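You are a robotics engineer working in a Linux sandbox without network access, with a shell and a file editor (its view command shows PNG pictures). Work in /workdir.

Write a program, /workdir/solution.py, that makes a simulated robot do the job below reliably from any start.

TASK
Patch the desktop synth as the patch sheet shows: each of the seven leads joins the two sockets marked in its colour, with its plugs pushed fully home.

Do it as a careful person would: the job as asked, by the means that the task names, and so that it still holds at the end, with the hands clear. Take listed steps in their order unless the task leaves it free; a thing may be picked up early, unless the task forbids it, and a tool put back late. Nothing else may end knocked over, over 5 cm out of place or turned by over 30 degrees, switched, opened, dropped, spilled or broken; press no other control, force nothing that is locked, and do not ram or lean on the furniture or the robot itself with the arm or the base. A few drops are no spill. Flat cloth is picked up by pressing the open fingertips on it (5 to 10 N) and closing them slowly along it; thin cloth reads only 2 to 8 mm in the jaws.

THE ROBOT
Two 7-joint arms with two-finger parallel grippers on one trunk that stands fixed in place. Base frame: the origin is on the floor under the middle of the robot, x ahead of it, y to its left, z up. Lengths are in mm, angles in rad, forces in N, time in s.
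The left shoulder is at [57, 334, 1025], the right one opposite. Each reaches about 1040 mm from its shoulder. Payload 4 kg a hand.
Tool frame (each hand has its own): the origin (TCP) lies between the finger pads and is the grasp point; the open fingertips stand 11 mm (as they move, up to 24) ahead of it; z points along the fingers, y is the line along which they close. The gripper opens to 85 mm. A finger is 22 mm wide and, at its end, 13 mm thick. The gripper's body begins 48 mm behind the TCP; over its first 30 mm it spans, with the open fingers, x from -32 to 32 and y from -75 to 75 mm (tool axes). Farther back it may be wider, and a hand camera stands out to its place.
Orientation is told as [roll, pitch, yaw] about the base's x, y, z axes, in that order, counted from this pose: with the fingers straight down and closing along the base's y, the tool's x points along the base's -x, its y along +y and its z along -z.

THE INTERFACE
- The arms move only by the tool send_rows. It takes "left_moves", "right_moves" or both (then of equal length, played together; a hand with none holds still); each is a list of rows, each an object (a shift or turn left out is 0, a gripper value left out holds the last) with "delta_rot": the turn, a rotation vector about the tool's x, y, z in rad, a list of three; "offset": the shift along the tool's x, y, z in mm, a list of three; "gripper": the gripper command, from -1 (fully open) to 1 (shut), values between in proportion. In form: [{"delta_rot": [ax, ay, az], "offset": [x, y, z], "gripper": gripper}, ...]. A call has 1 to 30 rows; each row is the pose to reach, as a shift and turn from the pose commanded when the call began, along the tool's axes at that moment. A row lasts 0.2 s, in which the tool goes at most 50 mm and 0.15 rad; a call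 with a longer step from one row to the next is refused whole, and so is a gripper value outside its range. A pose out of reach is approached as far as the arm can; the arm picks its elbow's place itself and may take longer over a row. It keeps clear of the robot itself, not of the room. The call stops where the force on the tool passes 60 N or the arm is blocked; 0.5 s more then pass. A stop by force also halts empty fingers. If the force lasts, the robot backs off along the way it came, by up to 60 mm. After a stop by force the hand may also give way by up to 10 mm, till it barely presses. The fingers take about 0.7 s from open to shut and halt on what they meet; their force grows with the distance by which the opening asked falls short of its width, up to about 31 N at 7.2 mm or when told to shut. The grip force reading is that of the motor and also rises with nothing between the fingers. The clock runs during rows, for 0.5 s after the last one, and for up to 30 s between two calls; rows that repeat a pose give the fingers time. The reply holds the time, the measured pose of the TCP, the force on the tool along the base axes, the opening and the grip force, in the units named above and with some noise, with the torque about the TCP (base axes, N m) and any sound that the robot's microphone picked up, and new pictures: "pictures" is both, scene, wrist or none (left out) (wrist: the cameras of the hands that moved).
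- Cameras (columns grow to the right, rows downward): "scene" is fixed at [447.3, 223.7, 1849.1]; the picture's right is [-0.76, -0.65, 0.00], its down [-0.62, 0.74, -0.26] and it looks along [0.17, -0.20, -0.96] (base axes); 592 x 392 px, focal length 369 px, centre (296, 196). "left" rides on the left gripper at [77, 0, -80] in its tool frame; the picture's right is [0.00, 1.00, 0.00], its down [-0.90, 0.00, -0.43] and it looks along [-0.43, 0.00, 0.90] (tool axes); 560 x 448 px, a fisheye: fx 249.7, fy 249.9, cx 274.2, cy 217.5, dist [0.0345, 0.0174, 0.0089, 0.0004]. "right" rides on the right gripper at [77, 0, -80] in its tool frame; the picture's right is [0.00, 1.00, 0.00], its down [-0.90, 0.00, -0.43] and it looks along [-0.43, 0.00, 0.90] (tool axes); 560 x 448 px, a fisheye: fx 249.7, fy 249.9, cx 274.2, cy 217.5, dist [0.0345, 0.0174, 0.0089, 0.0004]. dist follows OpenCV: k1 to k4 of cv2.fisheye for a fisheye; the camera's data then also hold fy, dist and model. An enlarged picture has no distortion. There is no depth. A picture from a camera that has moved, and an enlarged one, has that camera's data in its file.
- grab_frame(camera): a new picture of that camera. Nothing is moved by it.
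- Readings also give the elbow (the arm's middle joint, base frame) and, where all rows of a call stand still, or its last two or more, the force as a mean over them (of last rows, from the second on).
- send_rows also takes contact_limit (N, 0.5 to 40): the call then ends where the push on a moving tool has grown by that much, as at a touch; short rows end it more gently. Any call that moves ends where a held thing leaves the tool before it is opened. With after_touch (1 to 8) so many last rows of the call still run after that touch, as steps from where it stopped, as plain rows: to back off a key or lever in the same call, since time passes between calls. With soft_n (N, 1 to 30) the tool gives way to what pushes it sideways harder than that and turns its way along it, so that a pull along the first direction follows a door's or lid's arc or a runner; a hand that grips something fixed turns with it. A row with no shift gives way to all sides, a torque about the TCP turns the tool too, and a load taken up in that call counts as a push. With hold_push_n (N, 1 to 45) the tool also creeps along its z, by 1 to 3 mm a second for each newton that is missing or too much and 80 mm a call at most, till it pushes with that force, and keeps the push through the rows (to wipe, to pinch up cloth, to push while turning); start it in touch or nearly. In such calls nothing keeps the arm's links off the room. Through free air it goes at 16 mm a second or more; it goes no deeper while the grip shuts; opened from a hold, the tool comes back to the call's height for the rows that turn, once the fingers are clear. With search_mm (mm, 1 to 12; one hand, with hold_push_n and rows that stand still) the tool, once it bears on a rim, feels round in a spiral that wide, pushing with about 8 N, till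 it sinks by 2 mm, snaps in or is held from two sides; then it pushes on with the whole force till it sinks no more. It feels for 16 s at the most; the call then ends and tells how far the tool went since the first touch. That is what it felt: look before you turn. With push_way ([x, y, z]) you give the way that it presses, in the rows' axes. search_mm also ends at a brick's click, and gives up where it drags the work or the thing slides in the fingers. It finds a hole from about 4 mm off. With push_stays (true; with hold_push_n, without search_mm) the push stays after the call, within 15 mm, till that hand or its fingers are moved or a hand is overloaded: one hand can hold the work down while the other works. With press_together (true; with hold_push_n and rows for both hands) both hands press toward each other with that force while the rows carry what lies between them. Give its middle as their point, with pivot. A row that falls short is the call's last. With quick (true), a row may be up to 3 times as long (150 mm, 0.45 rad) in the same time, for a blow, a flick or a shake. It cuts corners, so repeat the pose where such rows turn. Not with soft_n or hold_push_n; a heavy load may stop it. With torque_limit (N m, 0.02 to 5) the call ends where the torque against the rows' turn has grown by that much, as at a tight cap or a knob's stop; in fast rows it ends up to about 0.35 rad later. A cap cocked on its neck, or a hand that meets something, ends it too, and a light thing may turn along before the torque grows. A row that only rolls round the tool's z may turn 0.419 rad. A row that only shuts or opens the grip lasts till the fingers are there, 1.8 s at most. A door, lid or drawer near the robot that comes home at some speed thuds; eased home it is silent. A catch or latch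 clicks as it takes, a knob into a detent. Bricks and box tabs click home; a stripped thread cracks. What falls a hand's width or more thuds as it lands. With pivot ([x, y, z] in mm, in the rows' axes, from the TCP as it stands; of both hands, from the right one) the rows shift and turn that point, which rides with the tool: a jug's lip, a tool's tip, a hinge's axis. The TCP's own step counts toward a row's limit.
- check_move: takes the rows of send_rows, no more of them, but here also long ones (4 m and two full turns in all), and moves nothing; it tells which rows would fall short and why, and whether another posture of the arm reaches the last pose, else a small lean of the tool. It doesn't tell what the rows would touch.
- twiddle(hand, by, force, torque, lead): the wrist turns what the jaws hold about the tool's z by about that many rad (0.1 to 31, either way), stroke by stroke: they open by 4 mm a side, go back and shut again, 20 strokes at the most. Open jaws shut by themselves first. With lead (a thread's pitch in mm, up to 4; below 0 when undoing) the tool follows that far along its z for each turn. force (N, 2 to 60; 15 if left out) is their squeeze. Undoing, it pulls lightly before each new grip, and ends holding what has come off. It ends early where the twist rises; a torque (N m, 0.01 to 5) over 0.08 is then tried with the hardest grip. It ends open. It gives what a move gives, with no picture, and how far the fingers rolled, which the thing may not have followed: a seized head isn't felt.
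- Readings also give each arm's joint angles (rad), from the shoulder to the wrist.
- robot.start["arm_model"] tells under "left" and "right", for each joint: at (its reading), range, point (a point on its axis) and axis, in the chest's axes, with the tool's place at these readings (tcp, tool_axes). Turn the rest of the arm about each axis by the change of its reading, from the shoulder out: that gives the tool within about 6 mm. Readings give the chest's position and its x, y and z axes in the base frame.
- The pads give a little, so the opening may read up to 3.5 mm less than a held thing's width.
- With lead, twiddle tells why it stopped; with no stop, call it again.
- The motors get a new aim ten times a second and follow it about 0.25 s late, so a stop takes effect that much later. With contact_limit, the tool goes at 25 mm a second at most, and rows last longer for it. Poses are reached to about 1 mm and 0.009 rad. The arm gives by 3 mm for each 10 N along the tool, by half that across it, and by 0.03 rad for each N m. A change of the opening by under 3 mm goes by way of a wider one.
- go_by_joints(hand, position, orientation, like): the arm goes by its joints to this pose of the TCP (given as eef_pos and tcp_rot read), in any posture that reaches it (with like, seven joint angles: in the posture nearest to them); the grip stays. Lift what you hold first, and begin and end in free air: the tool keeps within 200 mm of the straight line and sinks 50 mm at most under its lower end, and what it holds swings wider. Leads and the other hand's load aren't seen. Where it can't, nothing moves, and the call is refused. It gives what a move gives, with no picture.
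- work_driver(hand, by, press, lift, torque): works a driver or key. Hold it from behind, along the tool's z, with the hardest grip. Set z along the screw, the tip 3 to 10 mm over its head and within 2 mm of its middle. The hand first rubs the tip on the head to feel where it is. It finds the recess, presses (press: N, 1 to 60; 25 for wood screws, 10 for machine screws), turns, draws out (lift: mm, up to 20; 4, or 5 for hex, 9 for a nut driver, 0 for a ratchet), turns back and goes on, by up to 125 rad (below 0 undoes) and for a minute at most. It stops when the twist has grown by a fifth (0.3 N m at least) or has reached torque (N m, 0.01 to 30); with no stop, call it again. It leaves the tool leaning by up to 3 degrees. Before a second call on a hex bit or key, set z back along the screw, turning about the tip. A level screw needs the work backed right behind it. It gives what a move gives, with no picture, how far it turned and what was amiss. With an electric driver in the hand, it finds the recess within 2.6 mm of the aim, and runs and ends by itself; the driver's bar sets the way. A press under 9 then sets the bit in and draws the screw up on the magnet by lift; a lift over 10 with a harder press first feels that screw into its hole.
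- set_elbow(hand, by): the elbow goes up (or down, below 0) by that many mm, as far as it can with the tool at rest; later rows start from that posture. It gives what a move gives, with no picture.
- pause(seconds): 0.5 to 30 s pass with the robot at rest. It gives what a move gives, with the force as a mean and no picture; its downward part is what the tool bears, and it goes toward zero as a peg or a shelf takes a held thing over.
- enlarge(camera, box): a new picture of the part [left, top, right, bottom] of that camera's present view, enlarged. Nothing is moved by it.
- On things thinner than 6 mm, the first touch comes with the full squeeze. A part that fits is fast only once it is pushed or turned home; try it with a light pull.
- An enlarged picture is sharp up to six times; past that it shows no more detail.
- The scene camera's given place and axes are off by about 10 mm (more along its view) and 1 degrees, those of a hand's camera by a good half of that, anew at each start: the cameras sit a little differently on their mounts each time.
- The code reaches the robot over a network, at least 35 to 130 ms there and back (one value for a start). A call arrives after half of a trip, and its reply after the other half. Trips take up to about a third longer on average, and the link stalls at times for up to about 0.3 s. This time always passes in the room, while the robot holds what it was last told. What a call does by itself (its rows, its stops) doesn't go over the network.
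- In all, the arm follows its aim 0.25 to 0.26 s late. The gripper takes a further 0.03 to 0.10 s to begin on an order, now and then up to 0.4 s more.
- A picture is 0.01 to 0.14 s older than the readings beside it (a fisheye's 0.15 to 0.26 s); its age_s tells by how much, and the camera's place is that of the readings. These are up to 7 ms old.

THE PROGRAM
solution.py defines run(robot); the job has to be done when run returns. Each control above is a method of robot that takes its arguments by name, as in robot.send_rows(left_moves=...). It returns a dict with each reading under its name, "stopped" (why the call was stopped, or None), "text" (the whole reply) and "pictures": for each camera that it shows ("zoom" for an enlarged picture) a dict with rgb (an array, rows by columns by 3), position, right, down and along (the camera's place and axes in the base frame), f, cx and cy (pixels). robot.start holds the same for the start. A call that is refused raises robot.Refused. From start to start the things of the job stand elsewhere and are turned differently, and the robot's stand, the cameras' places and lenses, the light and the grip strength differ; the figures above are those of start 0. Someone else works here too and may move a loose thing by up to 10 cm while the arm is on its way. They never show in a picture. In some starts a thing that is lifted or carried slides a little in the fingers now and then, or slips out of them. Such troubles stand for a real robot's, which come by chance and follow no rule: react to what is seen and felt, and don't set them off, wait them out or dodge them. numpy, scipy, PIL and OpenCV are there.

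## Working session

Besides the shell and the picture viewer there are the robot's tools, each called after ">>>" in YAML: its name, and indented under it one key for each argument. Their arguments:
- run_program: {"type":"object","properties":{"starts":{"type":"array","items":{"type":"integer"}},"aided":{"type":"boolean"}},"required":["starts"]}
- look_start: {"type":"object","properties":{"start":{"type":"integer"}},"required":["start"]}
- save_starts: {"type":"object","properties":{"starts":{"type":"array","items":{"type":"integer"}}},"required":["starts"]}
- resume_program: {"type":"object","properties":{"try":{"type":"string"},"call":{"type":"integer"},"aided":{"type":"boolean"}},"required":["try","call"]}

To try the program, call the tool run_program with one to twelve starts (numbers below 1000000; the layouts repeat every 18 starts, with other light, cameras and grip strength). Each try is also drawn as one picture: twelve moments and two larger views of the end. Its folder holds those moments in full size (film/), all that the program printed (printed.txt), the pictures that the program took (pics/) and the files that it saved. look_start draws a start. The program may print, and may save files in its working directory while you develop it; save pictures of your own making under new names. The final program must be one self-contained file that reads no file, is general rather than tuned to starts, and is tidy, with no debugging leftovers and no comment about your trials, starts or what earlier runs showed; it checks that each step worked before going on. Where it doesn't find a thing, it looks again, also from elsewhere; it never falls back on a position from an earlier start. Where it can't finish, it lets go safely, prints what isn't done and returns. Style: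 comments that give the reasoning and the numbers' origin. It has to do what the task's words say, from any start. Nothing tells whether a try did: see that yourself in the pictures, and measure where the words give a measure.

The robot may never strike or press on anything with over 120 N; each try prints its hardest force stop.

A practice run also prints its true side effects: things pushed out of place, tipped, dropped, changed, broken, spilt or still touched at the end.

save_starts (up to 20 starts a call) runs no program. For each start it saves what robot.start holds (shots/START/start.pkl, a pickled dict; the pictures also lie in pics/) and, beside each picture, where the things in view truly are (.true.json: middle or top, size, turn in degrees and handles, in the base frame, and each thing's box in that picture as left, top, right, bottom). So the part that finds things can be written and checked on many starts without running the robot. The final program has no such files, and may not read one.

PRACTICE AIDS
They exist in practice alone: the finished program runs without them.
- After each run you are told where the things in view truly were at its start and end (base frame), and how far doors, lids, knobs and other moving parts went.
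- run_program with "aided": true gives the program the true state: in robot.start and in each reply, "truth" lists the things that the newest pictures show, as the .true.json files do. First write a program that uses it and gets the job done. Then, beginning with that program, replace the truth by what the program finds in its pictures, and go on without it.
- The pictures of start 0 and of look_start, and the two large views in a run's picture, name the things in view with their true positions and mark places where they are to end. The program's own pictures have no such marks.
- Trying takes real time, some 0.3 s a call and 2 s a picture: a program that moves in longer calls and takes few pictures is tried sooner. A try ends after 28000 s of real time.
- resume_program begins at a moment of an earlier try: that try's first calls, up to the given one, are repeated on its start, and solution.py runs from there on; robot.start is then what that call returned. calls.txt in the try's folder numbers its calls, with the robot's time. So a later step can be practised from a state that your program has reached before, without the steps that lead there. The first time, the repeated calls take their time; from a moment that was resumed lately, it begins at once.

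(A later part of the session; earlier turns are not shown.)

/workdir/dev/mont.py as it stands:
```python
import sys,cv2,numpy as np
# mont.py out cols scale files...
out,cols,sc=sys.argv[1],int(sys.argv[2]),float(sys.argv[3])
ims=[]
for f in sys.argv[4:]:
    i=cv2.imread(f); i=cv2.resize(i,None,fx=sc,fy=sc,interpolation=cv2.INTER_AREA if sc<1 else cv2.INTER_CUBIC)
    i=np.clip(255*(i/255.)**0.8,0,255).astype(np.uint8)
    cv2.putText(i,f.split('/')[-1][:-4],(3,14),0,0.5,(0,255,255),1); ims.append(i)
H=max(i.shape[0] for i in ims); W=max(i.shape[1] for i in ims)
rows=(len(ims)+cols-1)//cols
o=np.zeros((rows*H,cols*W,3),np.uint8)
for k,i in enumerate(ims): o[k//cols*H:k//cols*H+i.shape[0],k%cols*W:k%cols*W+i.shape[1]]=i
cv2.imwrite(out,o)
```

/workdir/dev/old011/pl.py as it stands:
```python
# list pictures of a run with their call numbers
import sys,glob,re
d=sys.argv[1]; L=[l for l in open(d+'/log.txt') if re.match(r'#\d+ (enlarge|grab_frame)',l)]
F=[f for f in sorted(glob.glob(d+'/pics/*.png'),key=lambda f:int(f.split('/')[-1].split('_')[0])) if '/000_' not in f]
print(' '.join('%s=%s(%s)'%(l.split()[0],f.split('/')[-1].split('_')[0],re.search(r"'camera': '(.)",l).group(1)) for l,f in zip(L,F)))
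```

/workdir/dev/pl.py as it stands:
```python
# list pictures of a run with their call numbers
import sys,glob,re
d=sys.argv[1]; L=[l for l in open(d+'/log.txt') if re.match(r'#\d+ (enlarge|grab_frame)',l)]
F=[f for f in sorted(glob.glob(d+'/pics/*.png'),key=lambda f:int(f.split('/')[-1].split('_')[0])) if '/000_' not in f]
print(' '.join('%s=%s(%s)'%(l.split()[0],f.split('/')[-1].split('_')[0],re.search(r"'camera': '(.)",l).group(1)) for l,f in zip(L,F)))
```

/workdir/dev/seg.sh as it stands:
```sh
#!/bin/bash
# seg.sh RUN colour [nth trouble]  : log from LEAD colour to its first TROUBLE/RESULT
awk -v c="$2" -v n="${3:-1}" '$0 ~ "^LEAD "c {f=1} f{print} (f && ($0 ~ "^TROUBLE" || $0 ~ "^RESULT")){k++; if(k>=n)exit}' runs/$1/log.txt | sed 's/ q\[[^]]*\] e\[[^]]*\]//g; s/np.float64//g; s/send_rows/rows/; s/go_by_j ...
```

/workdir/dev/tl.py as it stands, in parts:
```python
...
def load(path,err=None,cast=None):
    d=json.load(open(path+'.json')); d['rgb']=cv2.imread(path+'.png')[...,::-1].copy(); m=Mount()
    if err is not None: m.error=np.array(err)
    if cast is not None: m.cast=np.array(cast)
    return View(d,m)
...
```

View /workdir/v/a.png

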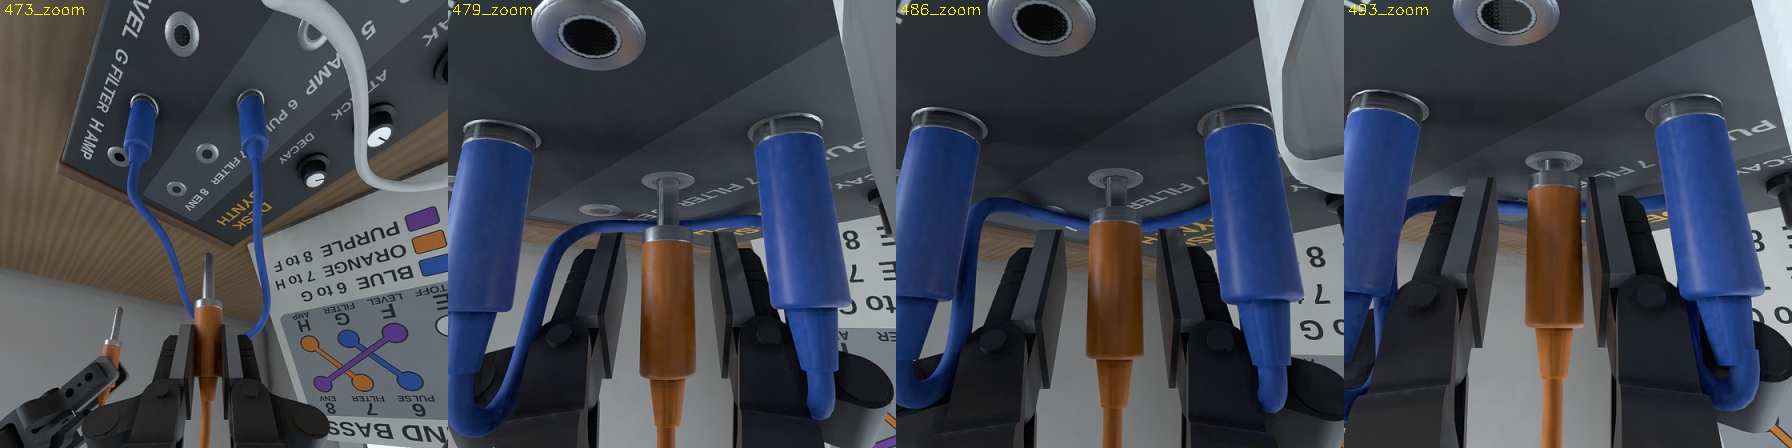

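View /workdir/runs/012_start117/film.png

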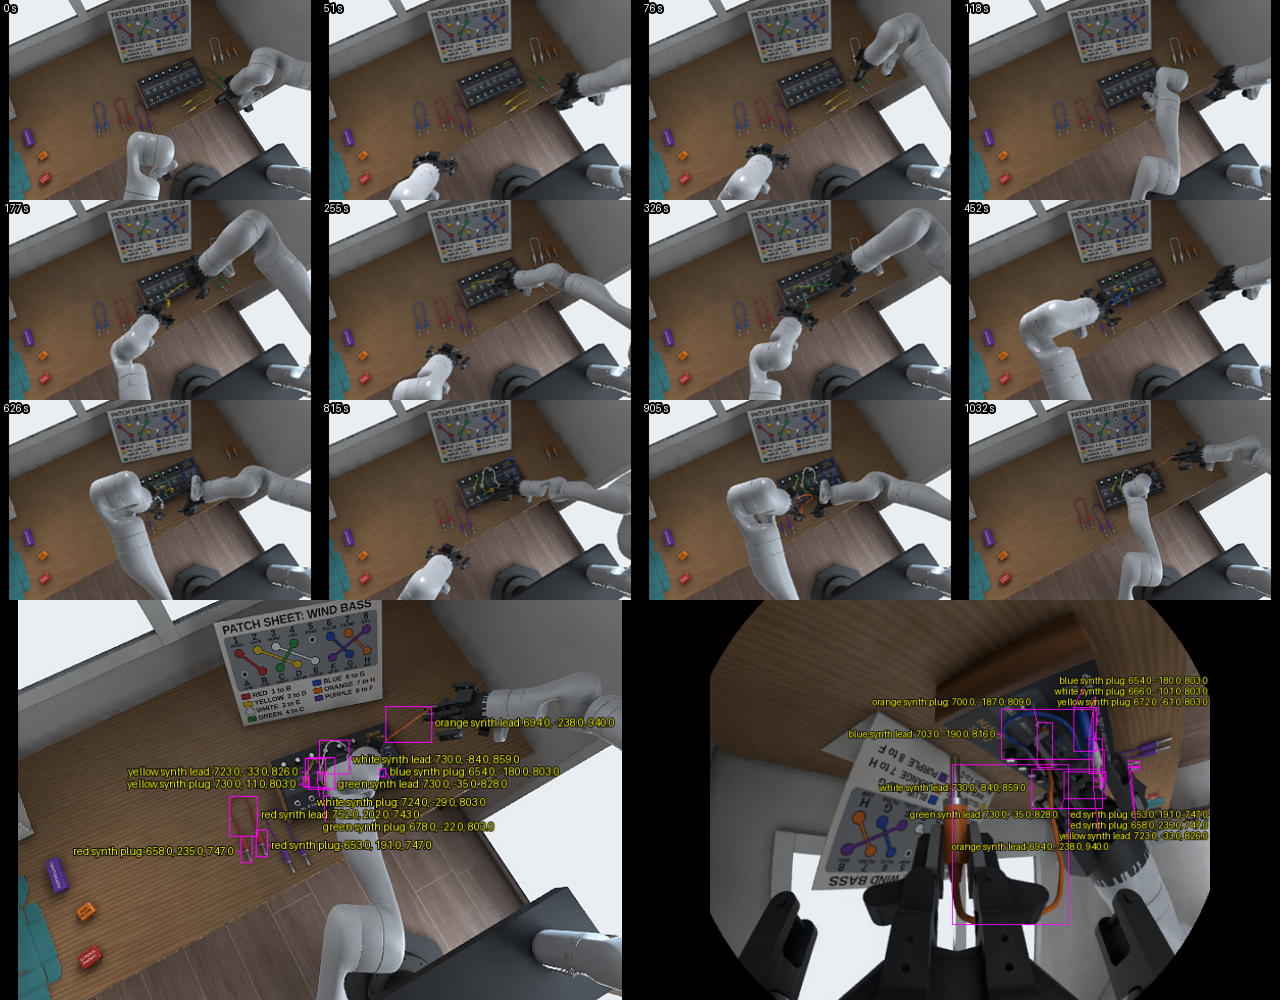

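```bash
cd /workdir; dev/seg.sh 012_start117 white 1 200 | tail -42 | grep -v hanging; echo ----; dev/seg.sh 012_start125 purple 1 200 | tail -32 | grep -v hanging
```

```text
#294 joints t=664.1  | r [588.5, -15.9, 983.3] F[-0.1, -0.1, -0.6] w56.4
#295 rows t=665.3  | r [604.5, 5.1, 953.7] F[-0.7, 0.5, 0.1] w56.4
  moved [0.0, 0.0, 0.0] bow 1
#297 rows t=671.8  | r [604.3, 5.2, 953.2] F[-0.4, -0.6, -0.3] w13.9
#298 rows t=674.4  | l [601.5, -10.1, 973.0] F[-1.5, -0.6, 0.1] w13.9 | r [589.3, -151.3, 970.0] F[0.9, 0.7, -0.1] w13.9
#299 rows t=680.1 {'contact_limit': 5} | l [722.3, -35.4, 943.4] F[0.3, -0.1, 0.1] w13.9 | r [707.4, -165.4, 937.4] F[-0.9, 0.2, -1.1] w13.9
  rings [[-1.123, 0.024], [-0.596, -0.146], [-0.067, -0.307], [-1.008, -0.455], [-0.052, -0.61]] [0.856, 0.372, 0.838, 0.735, 0.0]
  in hand left [17.0, -0.0, 36.5] 39 -> [([-0.079, -0.033, 0.585], 0.82), ([11.7, -4.8, 0.9], 0.35)] T[714, -160, 901]/1 T[730, -43, 913]/0
#301 rows t=684.7 {'contact_limit': 8} | l [721.7, -35.1, 869.1] F[0.2, -0.2, 1.0] w13.9
#302 rows t=686.9 {'contact_limit': 7} | l [721.7, -35.0, 852.8] F[-0.8, 1.3, 4.2] w13.9
  entered 0 0 [-0.5, 0.1, 19.6] [-0.8, 1.3, 4.2]
#303 rows t=690.5 {'contact_limit': 26.0} | l [724.2, -37.3, 839.0] F[-1.1, 0.7, 4.9] w13.9 stopped in row 15 (left hand): the force on the tool changed by as much as was asked; the commanded pose now
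  pushed left white [2.6, -2.6, 6.0] [-1.1, 0.7, 4.9] snap False pitch 39 heading -44
#304 rows t=694.5 {'contact_limit': 36.0} | l [727.9, -41.2, 832.7] F[-2.5, 1.7, 5.3] w13.7 stopped in row 16 (left hand): the force on the tool changed by as much as was asked; the commanded pose now
  pushed left white [7.3, -7.0, 0.0] [-2.5, 1.7, 5.3] snap False pitch 39 heading -44
#305 rows t=696.8  | l [729.1, -40.0, 835.5] F[1.0, 1.4, 2.2] w26.8
  standing white 0.48 [-0.3, 0.3, 5.8] [([-0.553, -0.218, 1.279], 0.52), ([-0.4, -0.2, 6.0], 0.64)] T[714, -160, 902]/1 T[729, -43, 818]/1
#307 rows t=698.6  | l [723.5, -39.3, 835.9] F[3.0, -2.9, 4.1] w27.9
#308 rows t=699.4  | l [722.3, -36.6, 836.6] F[4.3, -4.5, 3.8] w28.4
#309 rows t=700.5  | l [721.6, -35.8, 837.7] F[3.1, -4.3, 4.2] w13.5
#310 rows t=703.4 {'contact_limit': 26.0} | l [722.6, -37.2, 832.9] F[-0.3, -0.1, 3.5] w13.9 stopped in row 11 (left hand): the force on the tool changed by as much as was asked; the commanded pose no
  pushed left white [0.1, -2.9, 1.3] [-0.3, -0.1, 3.5] snap False pitch 38 heading -44
#311 rows t=706.9 {'contact_limit': 36.0} | l [725.0, -40.9, 830.8] F[-4.4, 2.8, 8.6] w15.1 stopped in row 14 (left hand): the force on the tool changed by as much as was asked; the commanded pose now
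  pushed left white [3.9, -6.7, -0.5] [-4.4, 2.8, 8.6] snap False pitch 38 heading -44
#312 rows t=708.8  | l [725.5, -39.1, 832.3] F[1.1, 2.1, 1.8] w25.2
  standing white 0.28 [-0.7, -0.3, 14.0] [([0.1, 0.3, -2.5], 0.29), ([0.1, 0.5, 14.5], 0.92)] T[714, -160, 902]/1 T[730, -42, 818]/1
#314 rows t=710.9  | l [724.5, -37.6, 839.9] F[2.6, -0.6, -1.0] w27.5
#315 rows t=711.6  | l [723.5, -34.5, 847.4] F[0.8, 0.0, -0.3] w27.5
#316 rows t=712.6  | l [722.5, -34.7, 847.9] F[-0.8, -0.9, 0.6] w13.6
#317 rows t=716.1 {'contact_limit': 26.0} | l [724.5, -36.5, 833.4] F[-2.9, 0.3, 0.3] w13.6 stopped in row 15 (left hand): the force on the tool changed by as much as was asked; the commanded pose now
  pushed left white [2.1, -2.3, 0.2] [-2.9, 0.3, 0.3] snap False pitch 38 heading -44
#318 rows t=719.7 {'contact_limit': 36.0} | l [726.5, -39.6, 829.6] F[-4.7, 1.0, 4.4] w13.6 stopped in row 14 (left hand): the force on the tool changed by as much as was asked; the commanded pose now
  pushed left white [5.3, -5.6, -3.4] [-4.7, 1.0, 4.4] snap False pitch 38 heading -44
#319 rows t=721.1  | l [726.9, -39.0, 832.1] F[-0.9, 1.6, 4.0] w25.5
  standing white 0.38 [0.0, 1.0, 5.2] [([0.0, 0.2, -2.8], 0.6), ([-0.1, 0.4, 5.0], 0.96)] T[714, -160, 902]/1 T[730, -43, 808]/1
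#321 rows t=722.8  | l [724.9, -36.7, 833.9] F[2.0, -2.8, 1.3] w26.9
#322 rows t=723.5  | l [723.7, -34.3, 835.5] F[4.0, -2.4, -1.0] w26.9
#323 rows t=724.7  | l [722.2, -34.4, 835.3] F[1.0, -2.4, 0.2] w13.6
#324 rows t=728.7 {'contact_limit': 40} | l [721.6, -34.5, 886.0] F[0.3, 0.3, 0.1] w13.6
#325 rows t=731.4 {'contact_limit': 5} | l [722.6, -34.1, 940.7] F[-0.1, -0.3, 0.2] w13.6
TROUBLE white the white plug did not go into its socket t 731.4
----
#399 rows t=885.8  | l [661.6, -145.0, 820.4] F[2.5, 1.4, 2.0] w28.1
#400 rows t=888.0 {'contact_limit': 6} | l [643.0, -120.9, 846.0] F[0.5, -0.4, 0.0] w28.1
   swivel left 5.3 0.7
#401 rows t=893.0 {'contact_limit': 5} | l [604.5, -64.6, 931.5] F[0.1, -0.2, 0.6] w28.1
#402 rows t=895.4 {'contact_limit': 6} | l [586.7, -40.5, 960.2] F[-0.4, -0.6, 0.4] w28.1
#403 rows t=900.4 {'contact_limit': 5} | l [545.0, 13.2, 1041.6] F[0.2, -0.1, 0.2] w28.1
#404 joints t=904.5  | l [512.8, 38.7, 1051.0] F[0.0, 0.1, 0.3] w28.1
#405 joints t=907.1  | l [479.7, 223.4, 1060.0] F[0.0, -0.3, 1.1] w28.1
#406 rows t=910.5 {'contact_limit': 5} | r [701.9, -238.8, 945.6] F[-0.3, 0.4, -0.5] w14.0
  rings [[0.215, -0.753]] [0.624, 1.0, 0.759, 0.927, 0.765, 0.0]
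  in hand right [15.8, 0.0, 38.1] 38 -> [([-0.494, 0.035, 0.321], 0.9), ([-0.676, 0.564, 0.315], 0.89)] 
#408 rows t=915.6 {'contact_limit': 8} | r [704.7, -240.7, 869.0] F[-1.1, -0.3, -0.2] w14.0
#409 rows t=916.4  | r [702.4, -240.8, 870.5] F[0.1, -0.2, 0.2] w14.0
#410 rows t=918.6 {'contact_limit': 7} | r [703.0, -241.0, 852.5] F[-0.3, 2.3, 3.3] w14.0
  entered 0 0 [0.5, 0.1, 17.9] [-0.3, 2.3, 3.3]
#411 rows t=922.6 {'contact_limit': 26.0} | r [703.7, -240.5, 821.0] F[-6.3, 2.8, 26.8] w14.0 heard: snap
  pushed right purple [1.8, 0.9, -13.5] [-6.3, 2.8, 26.8] snap True pitch 38 heading 39
#412 rows t=924.4  | r [705.4, -242.8, 820.4] F[3.8, -1.5, -0.4] w27.2
#413 rows t=925.7 {'contact_limit': 6} | r [703.7, -245.0, 820.4] F[1.9, -0.9, 0.9] w27.5 stopped in row 1 (right hand): the force on the tool changed by as much as was asked; the commanded pose now l
#414 rows t=926.8 {'contact_limit': 5} | r [703.5, -244.4, 821.3] F[2.9, 0.4, 1.6] w27.1 stopped in row 2 (right hand): the force on the tool changed by as much as was asked; the commanded pose now li
SNAG stopped in row 2 (right hand): the force on the tool changed by as much as was asked; the commanded pose now lies on the row's line, as far along as the tool got
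#415 rows t=927.6  | r [703.4, -244.5, 821.2] F[3.8, -0.3, 1.4] w27.1
#416 rows t=928.6 {'contact_limit': 5} | r [703.4, -244.8, 822.4] F[3.1, -0.2, 1.8] w27.8 stopped in row 1 (right hand): the force on the tool changed by as much as was asked; the commanded pose now l
SNAG stopped in row 1 (right hand): the force on the tool changed by as much as was asked; the commanded pose now lies on the row's line, as far along as the tool got
#417 rows t=929.5  | r [703.5, -244.9, 822.0] F[2.7, 0.6, 4.2] w27.8
#418 rows t=930.5 {'contact_limit': 5} | r [703.0, -244.9, 822.8] F[2.5, 1.2, 2.6] w27.8 stopped in row 1 (right hand): the force on the tool changed by as much as was asked; the commanded pose now li
SNAG stopped in row 1 (right hand): the force on the tool changed by as much as was asked; the commanded pose now lies on the row's line, as far along as the tool got
#419 rows t=931.3  | r [702.7, -245.2, 821.7] F[3.6, 0.3, 4.6] w27.8
#420 rows t=932.4 {'contact_limit': 5} | r [702.0, -245.3, 822.6] F[3.3, 1.1, 1.5] w27.0 stopped in row 2 (right hand): the force on the tool changed by as much as was asked; the commanded pose now li
SNAG stopped in row 2 (right hand): the force on the tool changed by as much as was asked; the commanded pose now lies on the row's line, as far along as the tool got
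#421 rows t=933.2  | r [703.4, -245.2, 821.1] F[2.1, 0.5, 4.1] w27.7
TROUBLE purple stopped in row 2 (right hand): the force on the tool changed by as much as was asked; the commanded pose now lies on the row's line, as far along as the tool got t 933.2
```

```bash
cd /workdir; for s in 108 117 125; do echo == $s; grep -E "^(ORDER|synth|LEAD|SNAG|TROUBLE)|pushed" runs/012_start$s/log.txt | cut -c1-150; done
```

```text
== 108
synth [714.967, -58.647, 794.619, 0.039] 0.45 wall -569.6470974678296 {'red': [0, 9], 'yellow': [1, 11], 'white': [2, 12], 'green': [3, 10], 'blue': [
ORDER ('yellow', 'green', 'white', 'orange', 'blue', 'purple', 'red')
LEAD yellow {'left': 1, 'right': 11} t 99.4
TROUBLE yellow two pictures of the dangling yellow plug disagree t 148.2
  pushed right yellow [-0.352, 0.525, 0.288] [-2.2, 1.9, 2.3] snap True pitch 42 heading 40
  pushed left yellow [-1.1, 1.1, 1.6] [-0.7, -0.4, 2.1] snap True pitch 50 heading -39
LEAD green {'left': 10, 'right': 3} t 274.0
  pushed left green [1.053, -0.969, 0.949] [-0.1, 2.1, 1.0] snap True pitch 41 heading -43
  pushed right green [3.4, 3.7, -1.7] [1.4, 0.7, 3.1] snap True pitch 40 heading 39
LEAD white {'left': 2, 'right': 12} t 409.9
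  pushed left white [1.4, -0.2, 7.5] [0.5, -0.2, 1.4] snap False pitch 39 heading -41
  pushed left white [1.5, -0.4, 4.8] [0.8, -0.2, 2.9] snap False pitch 39 heading -41
  pushed left white [0.5, -0.1, 2.2] [-0.3, -1.4, 1.4] snap True pitch 38 heading -41
  pushed right white [-0.762, 0.462, 0.558] [-2.3, 0.8, 2.5] snap True pitch 39 heading 44
LEAD orange {'left': 6, 'right': 15} t 558.4
TROUBLE orange two pictures of the dangling orange plug disagree t 608.4
  pushed left orange [3.6, -3.0, -0.1] [-1.1, 0.4, 0.3] snap True pitch 44 heading -51
  pushed right orange [-0.197, 0.646, 0.043] [0.5, 2.6, 2.5] snap True pitch 49 heading 42
LEAD blue {'left': 5, 'right': 14} t 743.9
  pushed left blue [1.428, -0.139, 1.359] [0.7, -3.1, 1.4] snap True pitch 41 heading -49
  pushed right blue [-0.393, 1.096, 0.059] [0.1, 2.5, 2.7] snap True pitch 40 heading 45
SNAG stopped in row 3 (right hand): the force on the tool changed by as much as was asked; the commanded pose now lies on the row's line, as far along
LEAD purple {'left': 13, 'right': 7} t 915.2
TROUBLE purple the dangling purple plug moves away from the left hand t 1014.9
TROUBLE purple the dangling purple plug moves away from the left hand t 1062.6
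TROUBLE purple the dangling purple plug moves away from the left hand t 1112.0
  pushed left purple [2.8, -1.9, 0.1] [-0.5, -1.0, 3.0] snap True pitch 39 heading -51
  pushed right purple [0.253, 1.183, 0.07] [0.3, 1.6, 3.1] snap True pitch 53 heading 41
LEAD red {'left': 0, 'right': 9} t 1196.2
TROUBLE red two pictures of the dangling red plug disagree t 1279.0
TROUBLE red two pictures of the dangling red plug disagree t 1297.3
== 117
synth [702.95, -99.431, 794.248, -0.072] 0.34 wall -618.4309699470195 {'red': [0, 9], 'yellow': [1, 11], 'white': [2, 12], 'green': [3, 10], 'blue': [
ORDER ('yellow', 'green', 'blue', 'white', 'orange', 'purple', 'red')
LEAD yellow {'left': 1, 'right': 11} t 97.5
TROUBLE yellow two pictures of the dangling yellow plug disagree t 151.2
  pushed left yellow [0.3, 0.5, -12.3] [2.7, -0.6, 2.2] snap True pitch 50 heading -42
  pushed right yellow [1.0, 0.2, -7.5] [2.7, 1.0, -3.1] snap True pitch 42 heading 44
LEAD green {'left': 10, 'right': 3} t 281.1
  pushed left green [3.4, -3.2, -12.2] [-4.7, 1.9, 26.6] snap True pitch 40 heading -46
  pushed right green [3.1, 1.7, -5.8] [0.6, 1.5, 2.1] snap True pitch 39 heading 43
LEAD blue {'left': 5, 'right': 14} t 417.1
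  pushed left blue [3.7, -4.5, -11.0] [-5.6, 0.4, 21.1] snap True pitch 40 heading -52
  pushed right blue [2.5, 2.0, -10.9] [0.7, 1.2, 3.2] snap True pitch 38 heading 43
LEAD white {'left': 2, 'right': 12} t 557.5
  pushed left white [2.6, -2.6, 6.0] [-1.1, 0.7, 4.9] snap False pitch 39 heading -44
  pushed left white [7.3, -7.0, 0.0] [-2.5, 1.7, 5.3] snap False pitch 39 heading -44
  pushed left white [0.1, -2.9, 1.3] [-0.3, -0.1, 3.5] snap False pitch 38 heading -44
  pushed left white [3.9, -6.7, -0.5] [-4.4, 2.8, 8.6] snap False pitch 38 heading -44
  pushed left white [2.1, -2.3, 0.2] [-2.9, 0.3, 0.3] snap False pitch 38 heading -44
  pushed left white [5.3, -5.6, -3.4] [-4.7, 1.0, 4.4] snap False pitch 38 heading -44
TROUBLE white the white plug did not go into its socket t 731.4
  pushed left white [3.1, -3.5, -7.8] [-3.8, 1.3, 3.7] snap True pitch 24 heading -44
  pushed right white [3.2, 1.7, -15.6] [-3.3, -3.5, 21.5] snap True pitch 48 heading 41
LEAD orange {'left': 6, 'right': 15} t 824.0
TROUBLE orange two pictures of the dangling orange plug disagree t 881.5
  pushed left orange [3.6, -5.4, 12.8] [1.1, -0.1, 0.2] snap False pitch 41 heading -54
  pushed left orange [9.7, -13.5, -0.4] [-1.8, 1.8, 1.6] snap False pitch 41 heading -54
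  pushed left orange [2.0, -4.9, 3.8] [-1.0, -0.3, 1.7] snap False pitch 38 heading -54
  pushed left orange [5.8, -10.6, -3.3] [-9.5, 4.3, 31.3] snap False pitch 38 heading -54
  pushed left orange [-1.9, -2.4, 4.1] [-0.5, -3.8, 1.2] snap False pitch 37 heading -54
  pushed left orange [-1.6, -3.0, 4.0] [-0.6, -2.8, 2.0] snap False pitch 37 heading -54
TROUBLE orange the plug does not come out of its socket t 1005.0
SNAG stopped in row 2 (left hand): the force on the tool changed by as much as was asked; the commanded pose now lies on the row's line, as far along 
SNAG stopped in row 2 (left hand): the force on the tool changed by as much as was asked; the commanded pose now lies on the row's line, as far along 
SNAG stopped in row 2 (left hand): the force on the tool changed by as much as was asked; the commanded pose now lies on the row's line, as far along 
SNAG stopped in row 1 (left hand): the force on the tool changed by as much as was asked; the commanded pose now lies on the row's line, as far along 
TROUBLE orange stopped in row 1 (left hand): the force on the tool changed by as much as was asked; the commanded pose now lies on the row's line, as 
SNAG stopped in row 2 (left hand): the force on the tool changed by as much as was asked; the commanded pose now lies on the row's line, as far along 
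SNAG stopped in row 2 (left hand): the force on the tool changed by as much as was asked; the commanded pose now lies on the row's line, as far along 
SNAG stopped in row 2 (left hand): the force on the tool changed by as much as was asked; the commanded pose now lies on the row's line, as far along 
SNAG stopped in row 2 (left hand): the force on the tool changed by as much as was asked; the commanded pose now lies on the row's line, as far along 
TROUBLE orange stopped in row 2 (left hand): the force on the tool changed by as much as was asked; the commanded pose now lies on the row's line, as 
SNAG stopped in row 2 (left hand): the force on the tool changed by as much as was asked; the commanded pose now lies on the row's line, as far along 
SNAG stopped in row 2 (left hand): the force on the tool changed by as much as was asked; the commanded pose now lies on the row's line, as far along 
SNAG stopped in row 2 (left hand): the force on the tool changed by as much as was asked; the commanded pose now lies on the row's line, as far along 
SNAG stopped in row 2 (left hand): the force on the tool changed by as much as was asked; the commanded pose now lies on the row's line, as far along 
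TROUBLE orange stopped in row 2 (left hand): the force on the tool changed by as much as was asked; the commanded pose now lies on the row's line, as 
== 125
synth [688.969, -92.773, 795.496, -0.009] 0.3 wall -619.772807049821 {'red': [0, 9], 'yellow': [1, 11], 'white': [2, 12], 'green': [3, 10], 'blue': [5
ORDER ('yellow', 'green', 'orange', 'blue', 'purple', 'white', 'red')
LEAD yellow {'left': 1, 'right': 11} t 96.2
TROUBLE yellow two pictures of the dangling yellow plug disagree t 144.3
  pushed left yellow [3.0, -3.2, -11.8] [-7.6, 4.1, 27.1] snap True pitch 39 heading -42
  pushed right yellow [3.3, 3.0, -14.8] [-4.0, -1.9, 21.7] snap True pitch 42 heading 38
LEAD green {'left': 10, 'right': 3} t 252.3
  pushed left green [2.9, -3.4, -11.0] [-1.3, 0.5, 0.8] snap True pitch 46 heading -46
  pushed right green [2.8, 1.1, -2.2] [4.1, 0.8, 2.7] snap True pitch 41 heading 44
LEAD orange {'left': 6, 'right': 15} t 394.9
TROUBLE orange two pictures of the dangling orange plug disagree t 446.4
TROUBLE orange the dangling orange plug moves away from the right hand t 504.3
  pushed left orange [1.1, -2.5, -11.9] [-4.9, 2.0, 22.4] snap True pitch 43 heading -54
  pushed right orange [3.0, 2.1, -15.1] [-4.7, -1.1, 25.0] snap True pitch 49 heading 39
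LEAD blue {'left': 5, 'right': 14} t 613.2
  pushed left blue [1.8, -3.1, -8.8] [-6.6, 4.9, 25.2] snap True pitch 50 heading -52
  pushed right blue [1.369, 0.317, -0.811] [-4.3, 1.7, 4.2] snap True pitch 39 heading 43
LEAD purple {'left': 13, 'right': 7} t 782.5
  pushed left purple [2.2, -2.6, -9.8] [0.8, 1.6, 2.4] snap True pitch 45 heading -54
  pushed right purple [1.8, 0.9, -13.5] [-6.3, 2.8, 26.8] snap True pitch 38 heading 39
SNAG stopped in row 2 (right hand): the force on the tool changed by as much as was asked; the commanded pose now lies on the row's line, as far along
SNAG stopped in row 1 (right hand): the force on the tool changed by as much as was asked; the commanded pose now lies on the row's line, as far along
SNAG stopped in row 1 (right hand): the force on the tool changed by as much as was asked; the commanded pose now lies on the row's line, as far along
SNAG stopped in row 2 (right hand): the force on the tool changed by as much as was asked; the commanded pose now lies on the row's line, as far along
TROUBLE purple stopped in row 2 (right hand): the force on the tool changed by as much as was asked; the commanded pose now lies on the row's line, as
LEAD white {'left': 2, 'right': 12} t 934.6
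SNAG stopped in row 2 (right hand): the force on the tool changed by as much as was asked; the commanded pose now lies on the row's line, as far along
SNAG stopped in row 1 (right hand): the force on the tool changed by as much as was asked; the commanded pose now lies on the row's line, as far along
SNAG stopped in row 1 (right hand): the force on the tool changed by as much as was asked; the commanded pose now lies on the row's line, as far along
SNAG stopped in row 2 (right hand): the force on the tool changed by as much as was asked; the commanded pose now lies on the row's line, as far along
TROUBLE white stopped in row 2 (right hand): the force on the tool changed by as much as was asked; the commanded pose now lies on the row's line, as 
SNAG stopped in row 2 (right hand): the force on the tool changed by as much as was asked; the commanded pose now lies on the row's line, as far along
SNAG stopped in row 1 (right hand): the force on the tool changed by as much as was asked; the commanded pose now lies on the row's line, as far along
SNAG stopped in row 1 (right hand): the force on the tool changed by as much as was asked; the commanded pose now lies on the row's line, as far along
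SNAG stopped in row 1 (right hand): the force on the tool changed by as much as was asked; the commanded pose now lies on the row's line, as far along
TROUBLE white stopped in row 1 (right hand): the force on the tool changed by as much as was asked; the commanded pose now lies on the row's line, as 
SNAG stopped in row 2 (right hand): the force on the tool changed by as much as was asked; the commanded pose now lies on the row's line, as far along
  pushed left white [1.202, -0.698, 0.767] [1.6, -0.6, 4.1] snap True pitch 39 heading -44
  pushed right white [0.6, 0.6, -6.2] [3.3, 2.5, 1.5] snap True pitch 40 heading 42
LEAD red {'left': 0, 'right': 9} t 1118.6
  pushed right red [3.7, 3.3, -11.1] [0.7, -2.2, 25.8] snap True pitch 39 heading 44
  pushed left red [1.3, -1.4, -11.7] [0.6, 0.7, 1.4] snap True pitch 42 heading -39
```

```bash
cd /workdir; D=runs/012_start117/pics; python dev/mont.py v/a.png 4 0.8 $D/345_*.png $D/352_*.png $D/359_*.png $D/366_*.png; python dev/pl.py runs/012_start108 | tr ' ' '\n' | awk -F'[#=]' '$2>170 && $2<215' | tr '\n' ' '; dev/seg.sh 012_start108 white 1 170 | grep -A22 "in hand left" | head -30
```

```text
#179=216(r) #182=219(r) #185=222(r) #195=233(l) #197=235(l) #199=237(l) #201=239(l) #208=247(r) #210=249(r) #212=251(r) #214=253(r)   in hand left [17.0, 0.0, 34.8] 39 -> [([-0.504, -0.021, 0.681], 0.63), ([-0.671, 0.374, 0.685], 0.56)] T[720, -114, 912]/1 T[734, 3, 912]/1
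#221 rows t=507.2 {'contact_limit': 8} | l [728.0, 8.1, 868.1] F[0.1, 1.0, 1.3] w14.0
#222 rows t=509.4 {'contact_limit': 7} | l [728.4, 8.8, 852.2] F[-1.2, 1.0, 5.0] w14.0
  entered 0 0 [-0.0, 1.1, 20.4] [-1.2, 1.0, 5.0]
#223 rows t=512.8 {'contact_limit': 26.0} | l [729.9, 7.2, 839.4] F[0.5, -0.2, 1.4] w14.0 stopped in row 14 (left hand): the force on the tool changed by as much as was a
  pushed left white [1.4, -0.2, 7.5] [0.5, -0.2, 1.4] snap False pitch 39 heading -41
#224 rows t=516.1 {'contact_limit': 36.0} | l [729.6, 6.8, 836.6] F[0.8, -0.2, 2.9] w14.0 stopped in row 13 (left hand): the force on the tool changed by as much as was a
  pushed left white [1.5, -0.4, 4.8] [0.8, -0.2, 2.9] snap False pitch 39 heading -41
#225 rows t=517.1  | l [729.9, 7.2, 838.5] F[2.6, -1.1, 4.2] w28.0
  standing white 0.37 [0.0, 1.0, -0.5] [([0.3, 0.5, 5.6], 0.79), ([0.4, 0.5, -2.1], 0.67)] T[720, -115, 912]/1 T[736, 2, 808]/1
#227 rows t=518.7  | l [729.7, 8.9, 839.1] F[2.9, -1.9, 4.2] w28.0
#228 rows t=519.5  | l [729.5, 8.2, 838.6] F[3.7, -1.3, 4.1] w28.0
#229 rows t=520.7  | l [729.1, 8.5, 839.4] F[3.1, 0.1, 5.7] w14.2
#230 rows t=523.3 {'contact_limit': 26.0} | l [729.3, 8.1, 836.0] F[-0.3, -1.4, 1.4] w14.2 heard: snap stopped in row 10 (left hand): the force on the tool changed by as 
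  pushed left white [0.5, -0.1, 2.2] [-0.3, -1.4, 1.4] snap True pitch 38 heading -41
#231 rows t=524.4  | l [732.0, 8.6, 837.7] F[2.7, -1.5, 3.2] w28.2
#232 rows t=526.5 {'contact_limit': 6} | l [713.0, 24.1, 867.6] F[0.8, 0.3, -0.3] w28.4
#233 rows t=531.7 {'contact_limit': 5} | l [668.2, 63.8, 963.3] F[0.1, 0.4, 0.5] w28.4
#234 joints t=535.8  | l [480.0, 241.3, 1059.8] F[-0.4, 0.6, 0.4] w28.4
#235 rows t=538.2 {'contact_limit': 5} | r [685.2, -86.3, 940.5] F[0.6, -0.7, 0.4] w13.6
  rings [[0.786, 0.103], [0.696, 0.027], [0.607, -0.23], [0.355, 0.026], [0.324, -0.065], [0.282, -0.293]] [0.447, 0.724, 0.994, 1.0, 0.0]
  in hand right [15.0, 0.0, 34.6] 39 -> [([1.014, -0.05, -0.055], 0.67), ([11.7, -1.2, -0.5], 0.28)] T[693, -79, 911]/0 T[735, 3, 804]/1
#237 rows t=542.7 {'contact_limit': 8} | r [686.6, -85.5, 866.8] F[0.3, -0.7, -0.1] w13.6
```

View /workdir/v/a.png

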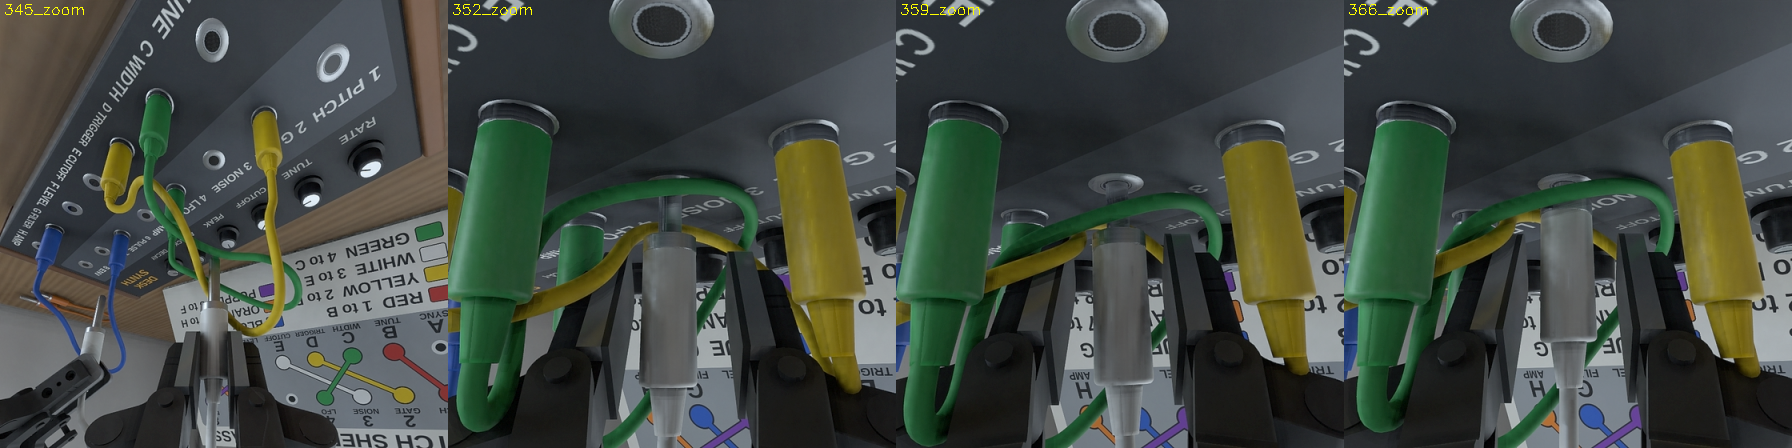

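```bash
cd /workdir; python - <<'E'
import pickle,numpy as np
c=pickle.load(open('runs/012_start125/calls.pkl','rb'))
for n,name,kw,r in c:
    if n in (410,411,412):
        print(n,name,{k:(v if not k.endswith('moves') else (len(v),v[-1])) for k,v in kw.items()})
        print('   ',[l for l in r['text'].split('\n') if not l.startswith(('left','chest'))])
E
for s in 108 117 125; do grep -E "entered" runs/012_start$s/log.txt | cut -c1-70 | awk '{printf "%s | ", $0} END {print ""}' | sed 's/entered//g; s/  */ /g'; done
```

```text
410 send_rows {'right_moves': (8, {'offset': [11.55600716979693, -0.059191361778276885, 14.797761522669413]}), 'contact_limit': 7}
    ['time: 918.6', 'right_eef_pos: [703.0, -241.0, 852.5]', 'right_tcp_rot: [0.005, -0.67, 0.67]', 'right_wrist_force: [-0.3, 2.3, 3.3]', 'right_torque: [0.14, -0.03, 0.04]', 'right_width: 14.0', 'right_grasp_force: 20.0', 'right_joint angles: [0.127, 0.764, 0.309, 1.681, -1.386, 0.646, -1.281]', 'right_elbow: [348.7, -299.2, 1326.8]', "right joints allow a turn about the tool's z of: [1.745, -6.283]"]
411 send_rows {'right_moves': (17, {'offset': [31.08310463904961, -0.19616794784916655, 39.23326262270872]}), 'contact_limit': 26.0}
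    ['time: 922.6', 'right_eef_pos: [703.7, -240.5, 821.0]', 'right_tcp_rot: [0.0, -0.686, 0.677]', 'right_wrist_force: [-6.3, 2.8, 26.8]', 'right_torque: [0.17, 0.07, -0.05]', 'right_width: 14.0', 'right_grasp_force: 19.6', 'right_joint angles: [0.101, 0.826, 0.274, 1.7, -1.517, 0.623, -1.124]', 'right_elbow: [370.0, -303.6, 1306.7]', "right joints allow a turn about the tool's z of: [1.92, -4.189]", 'heard: snap']
412 send_rows {'right_moves': (1, {'gripper': 0.3411764705882353})}
    ['time: 924.4', 'right_eef_pos: [705.4, -242.8, 820.4]', 'right_tcp_rot: [-0.004, -0.684, 0.675]', 'right_wrist_force: [3.8, -1.5, -0.4]', 'right_mean force: [2.87, -0.49, 0.19]', 'right_torque: [-0.01, 0.03, 0.03]', 'right_width: 27.2', 'right_grasp_force: 0.0', 'right_joint angles: [0.099, 0.826, 0.272, 1.698, -1.517, 0.62, -1.124]', 'right_elbow: [366.3, -304.4, 1307.6]', "right joints allow a turn about the tool's z of: [1.745, -6.283]"]
 0 0 [-1.7, -0.4, 18.5] [-4.0, -0.9, 3.6] | 0 0 [0.6, 0.0, 31.1] [-0.8, 0.6, 0.3] | 3 0 [2.7, -1.6, 31.4] [-0.5, 0.7, -0.1] | -3 0 [-1.7, 1.6, 20.4] [0.3, -0.6, 3.7] | 0 0 [-0.5, 0.6, 19.7] [-0.9, 2.0, 3.9] | 0 0 [1.3, 2.3, 19.9] [2.6, 1.7, 2.3] | 0 0 [-0.0, 1.1, 20.4] [-1.2, 1.0, 5.0] | 0 0 [-1.5, 0.2, 19.1] [-1.9, -0.8, 2.6] | 0 0 [1.6, -0.7, 19.9] [-2.6, 1.3, 4.5] | 0 0 [-1.2, 1.0, 28.2] [-0.8, -1.4, 1.1] | 3 0 [2.1, 2.1, 30.1] [-0.6, 0.7, 1.7] | -3 0 [-1.7, -0.2, 19.3] [-0.3, 2.4, 3.0] | 0 0 [0.7, 0.9, 20.0] [-1.1, 0.5, 3.4] | 0 0 [-0.5, 0.7, 27.9] [0.1, 1.1, 0.2] | 3 0 [1.9, 1.3, 29.8] [-0.1, -0.3, 0.9] | -3 0 [-1.9, -0.1, 19.5] [-0.7, 1.8, 4.2] | 0 0 [2.0, -1.2, 19.3] [1.8, -2.7, 2.7] | 0 0 [-0.1, 0.7, 19.0] [0.3, 2.3, 3.5] | 
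 0 0 [0.1, 0.5, 28.9] [-0.1, -0.1, 0.6] | 3 0 [2.1, -2.3, 30.2] [0.0, -0.6, 1.3] | -3 0 [-1.0, 2.1, 19.4] [3.1, -1.4, 2.5] | 0 0 [-0.3, -0.5, 27.8] [-0.6, -1.6, 0.8] | 3 0 [2.4, 1.6, 28.9] [-0.5, -0.2, 0.8] | -3 0 [-1.4, -2.1, 18.3] [-1.3, -2.6, 2.7] | 0 0 [1.0, -0.7, 19.5] [2.2, -0.7, 3.8] | 0 0 [1.0, -0.5, 19.2] [0.4, 0.7, 3.1] | 0 0 [0.2, -0.6, 19.1] [-1.5, -0.2, 3.4] | 0 0 [-0.1, -0.3, 18.3] [-0.5, -0.4, 2.0] | 0 0 [-0.5, 0.1, 19.6] [-0.8, 1.3, 4.2] | 0 0 [-0.2, -0.3, 19.8] [-1.5, 0.6, 3.1] | 0 0 [-0.5, -1.3, 17.7] [1.0, -2.7, 0.7] | 0 0 [-0.1, -0.1, 21.5] [-1.9, 0.4, 4.8] | 
 0 0 [-0.2, 0.0, 19.0] [-1.6, 1.4, 3.8] | 0 0 [0.6, 0.5, 17.3] [-2.0, -1.8, 2.6] | 0 0 [-0.6, 0.2, 19.7] [-1.6, 0.9, 5.5] | 0 0 [0.8, -0.2, 18.6] [1.7, 0.3, 2.2] | 0 0 [-0.3, -0.1, 29.0] [-1.3, 0.1, 1.0] | 3 0 [1.7, -1.9, 31.1] [-0.4, 1.0, 0.9] | -3 0 [-1.3, 0.7, 21.2] [0.9, -1.2, 3.0] | 0 0 [0.1, 0.3, 18.2] [-1.2, -0.9, 1.0] | 0 0 [-2.0, 0.6, 20.7] [-0.3, -0.5, 3.4] | 0 0 [0.7, -0.2, 18.5] [-3.6, -0.8, 3.6] | 0 0 [-0.2, 0.2, 20.3] [0.5, 1.1, 4.5] | 0 0 [0.5, 0.1, 17.9] [-0.3, 2.3, 3.3] | 0 0 [-0.0, 0.1, 20.3] [2.1, 0.0, 3.7] | 0 0 [-1.1, 0.3, 27.2] [-1.5, -0.9, 1.3] | 3 0 [2.0, 1.2, 28.0] [-0.8, -0.9, 1.1] | -3 0 [-1.7, -1.6, 18.0] [0.2, 0.3, 3.1] | 0 0 [0.0, 0.4, 18.0] [0.1, -0.7, 2.2] | 0 0 [1.3, -0.7, 30.1] [-0.4, 0.0, 1.2] | 3 0 [2.7, -1.5, 30.5] [-0.3, 1.2, 1.3] | -3 0 [-1.0, 0.2, 19.5] [0.6, 0.1, 2.9] | 
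```

```bash
cd /workdir; dev/seg.sh 012_start115 yellow 2 330 | tail -22; grep -E "^synth|   grasp" runs/012_start115/log.txt | head -12 | cut -c1-200;  grep -E "^#(4[0-9]|5[0-2]) " runs/012_start115/log.txt | cut -c1-250
```

```text
LEAD yellow {'left': 1, 'right': 11} t 99.5
#38 joints t=105.7  | l [480.0, 297.9, 1059.7] F[0.8, 0.2, -0.5] w84.9
  synth check left 0.44 10 [0.394, 0.027, 0.0, -0.001] 0.6
#40 joints t=109.9  | r [565.2, 24.6, 960.9] F[-0.4, 0.3, -0.7] w85.2
#42 rows t=112.2  | r [565.1, 24.5, 961.4] F[-0.8, -1.1, 0.4] w36.5
#43 joints t=122.5  | r [543.3, 36.7, 884.1] F[-0.8, 0.6, -0.7] w36.5
#45 rows t=125.5  | r [543.3, 37.9, 785.0] F[0.0, -0.4, 0.9] w36.5
#46 rows t=127.0 {'contact_limit': 8} | r [542.6, 38.5, 764.2] F[-0.5, -0.1, -0.2] w36.5
#47 rows t=128.2  | r [542.6, 38.6, 764.2] F[-0.5, 0.1, 0.1] w13.9
#48 rows t=133.6 {'contact_limit': 5} | r [543.9, 35.7, 885.0] F[-0.4, 0.5, -0.3] w13.9
   swivel right 71.3 71.3
#49 joints REFUSED it found no way there; nothing moved
TROUBLE yellow the right hand cannot go to [ 568.  -86. 1159.]: it found no way there; nothing moved t 133.6
   swivel right 71.3 71.3
#51 joints REFUSED it found no way there; nothing moved
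TROUBLE yellow the right hand cannot go to [ 568.  -86. 1159.]: it found no way there; nothing moved t 135.5
synth [697.618, 55.142, 794.168, -0.064] 0.4 wall -467.85809613768777 {'red': [0, 9], 'yellow': [1, 11], 'white': [2, 12], 'green': [3, 10], 'blue': [5, 14], 'orange': [6, 15], 'purple': [7, 13]}
   grasp [543.4, 36.8, 764.2] left 0 [0.036, 0.005, 0.185, 0.004, 0.0, 0.122, 0.0]
   grasp [543.4, 36.8, 764.2] left 180 [0.161, 0.03, 0.185, 0.004, 0.45, 0.122, 0.0]
   grasp [543.4, 36.8, 764.2] right 0 [0.116, 0.0, 0.185, 0.004, 0.0, 0.0, 0.0]
   grasp [543.4, 36.8, 764.2] right 180 [0.006, 0.001, 0.185, 0.004, 0.45, 0.0, 0.0]
   grasp [586.7, 30.3, 764.2] left 0 [0.039, 0.212, 0.915, 0.005, 0.0, 0.165, 0.0]
   grasp [586.7, 30.3, 764.2] left 180 [0.16, 0.235, 0.915, 0.005, 0.45, 0.165, 0.0]
   grasp [586.7, 30.3, 764.2] right 0 [0.119, 0.207, 0.915, 0.005, 0.0, 0.0, 0.0]
   grasp [586.7, 30.3, 764.2] right 180 [0.006, 0.208, 0.915, 0.005, 0.45, 0.0, 0.0]
#40 go_by_joints t=109.9  | r [565.2, 24.6, 960.9] F[-0.4, 0.3, -0.7] w85.2 q[0.86, 0.78, 0.59, 1.05, -0.46, 1.35, -2.52] e[262, -108, 1320]
#41 enlarge t= {'camera': 'right', 'box': [138, 6, 400, 264]}
#42 send_rows t=112.2  | r [565.1, 24.5, 961.4] F[-0.8, -1.1, 0.4] w36.5 q[0.86, 0.78, 0.59, 1.05, -0.46, 1.35, -2.51] e[260, -109, 1319]
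#43 go_by_joints t=122.5  | r [543.3, 36.7, 884.1] F[-0.8, 0.6, -0.7] w36.5 q[0.63, 0.84, -0.04, 1.09, 0.03, 1.21, 0.79] e[315, -149, 1305]
#44 enlarge t= {'camera': 'right', 'box': [186, 113, 346, 264]}
#45 send_rows t=125.5  | r [543.3, 37.9, 785.0] F[0.0, -0.4, 0.9] w36.5 q[0.63, 0.96, -0.04, 1.19, 0.04, 1.0, 0.79] e[342, -128, 1264]
#46 send_rows t=127.0 {'contact_limit': 8} | r [542.6, 38.5, 764.2] F[-0.5, -0.1, -0.2] w36.5 q[0.64, 0.99, -0.02, 1.21, 0.03, 0.94, 0.8] e[343, -125, 1259]
#47 send_rows t=128.2  | r [542.6, 38.6, 764.2] F[-0.5, 0.1, 0.1] w13.9 q[0.64, 0.99, -0.02, 1.21, 0.03, 0.94, 0.8] e[343, -125, 1259]
#48 send_rows t=133.6 {'contact_limit': 5} | r [543.9, 35.7, 885.0] F[-0.4, 0.5, -0.3] w13.9 q[0.63, 0.84, -0.04, 1.09, 0.03, 1.21, 0.81] e[316, -150, 1304]
#49 go_by_joints REFUSED it found no way there; nothing moved
#50 pause t=135.5 {'seconds': 0.8}
#51 go_by_joints REFUSED it found no way there; nothing moved
#52 pause t=137.3 {'seconds': 0.8}
```

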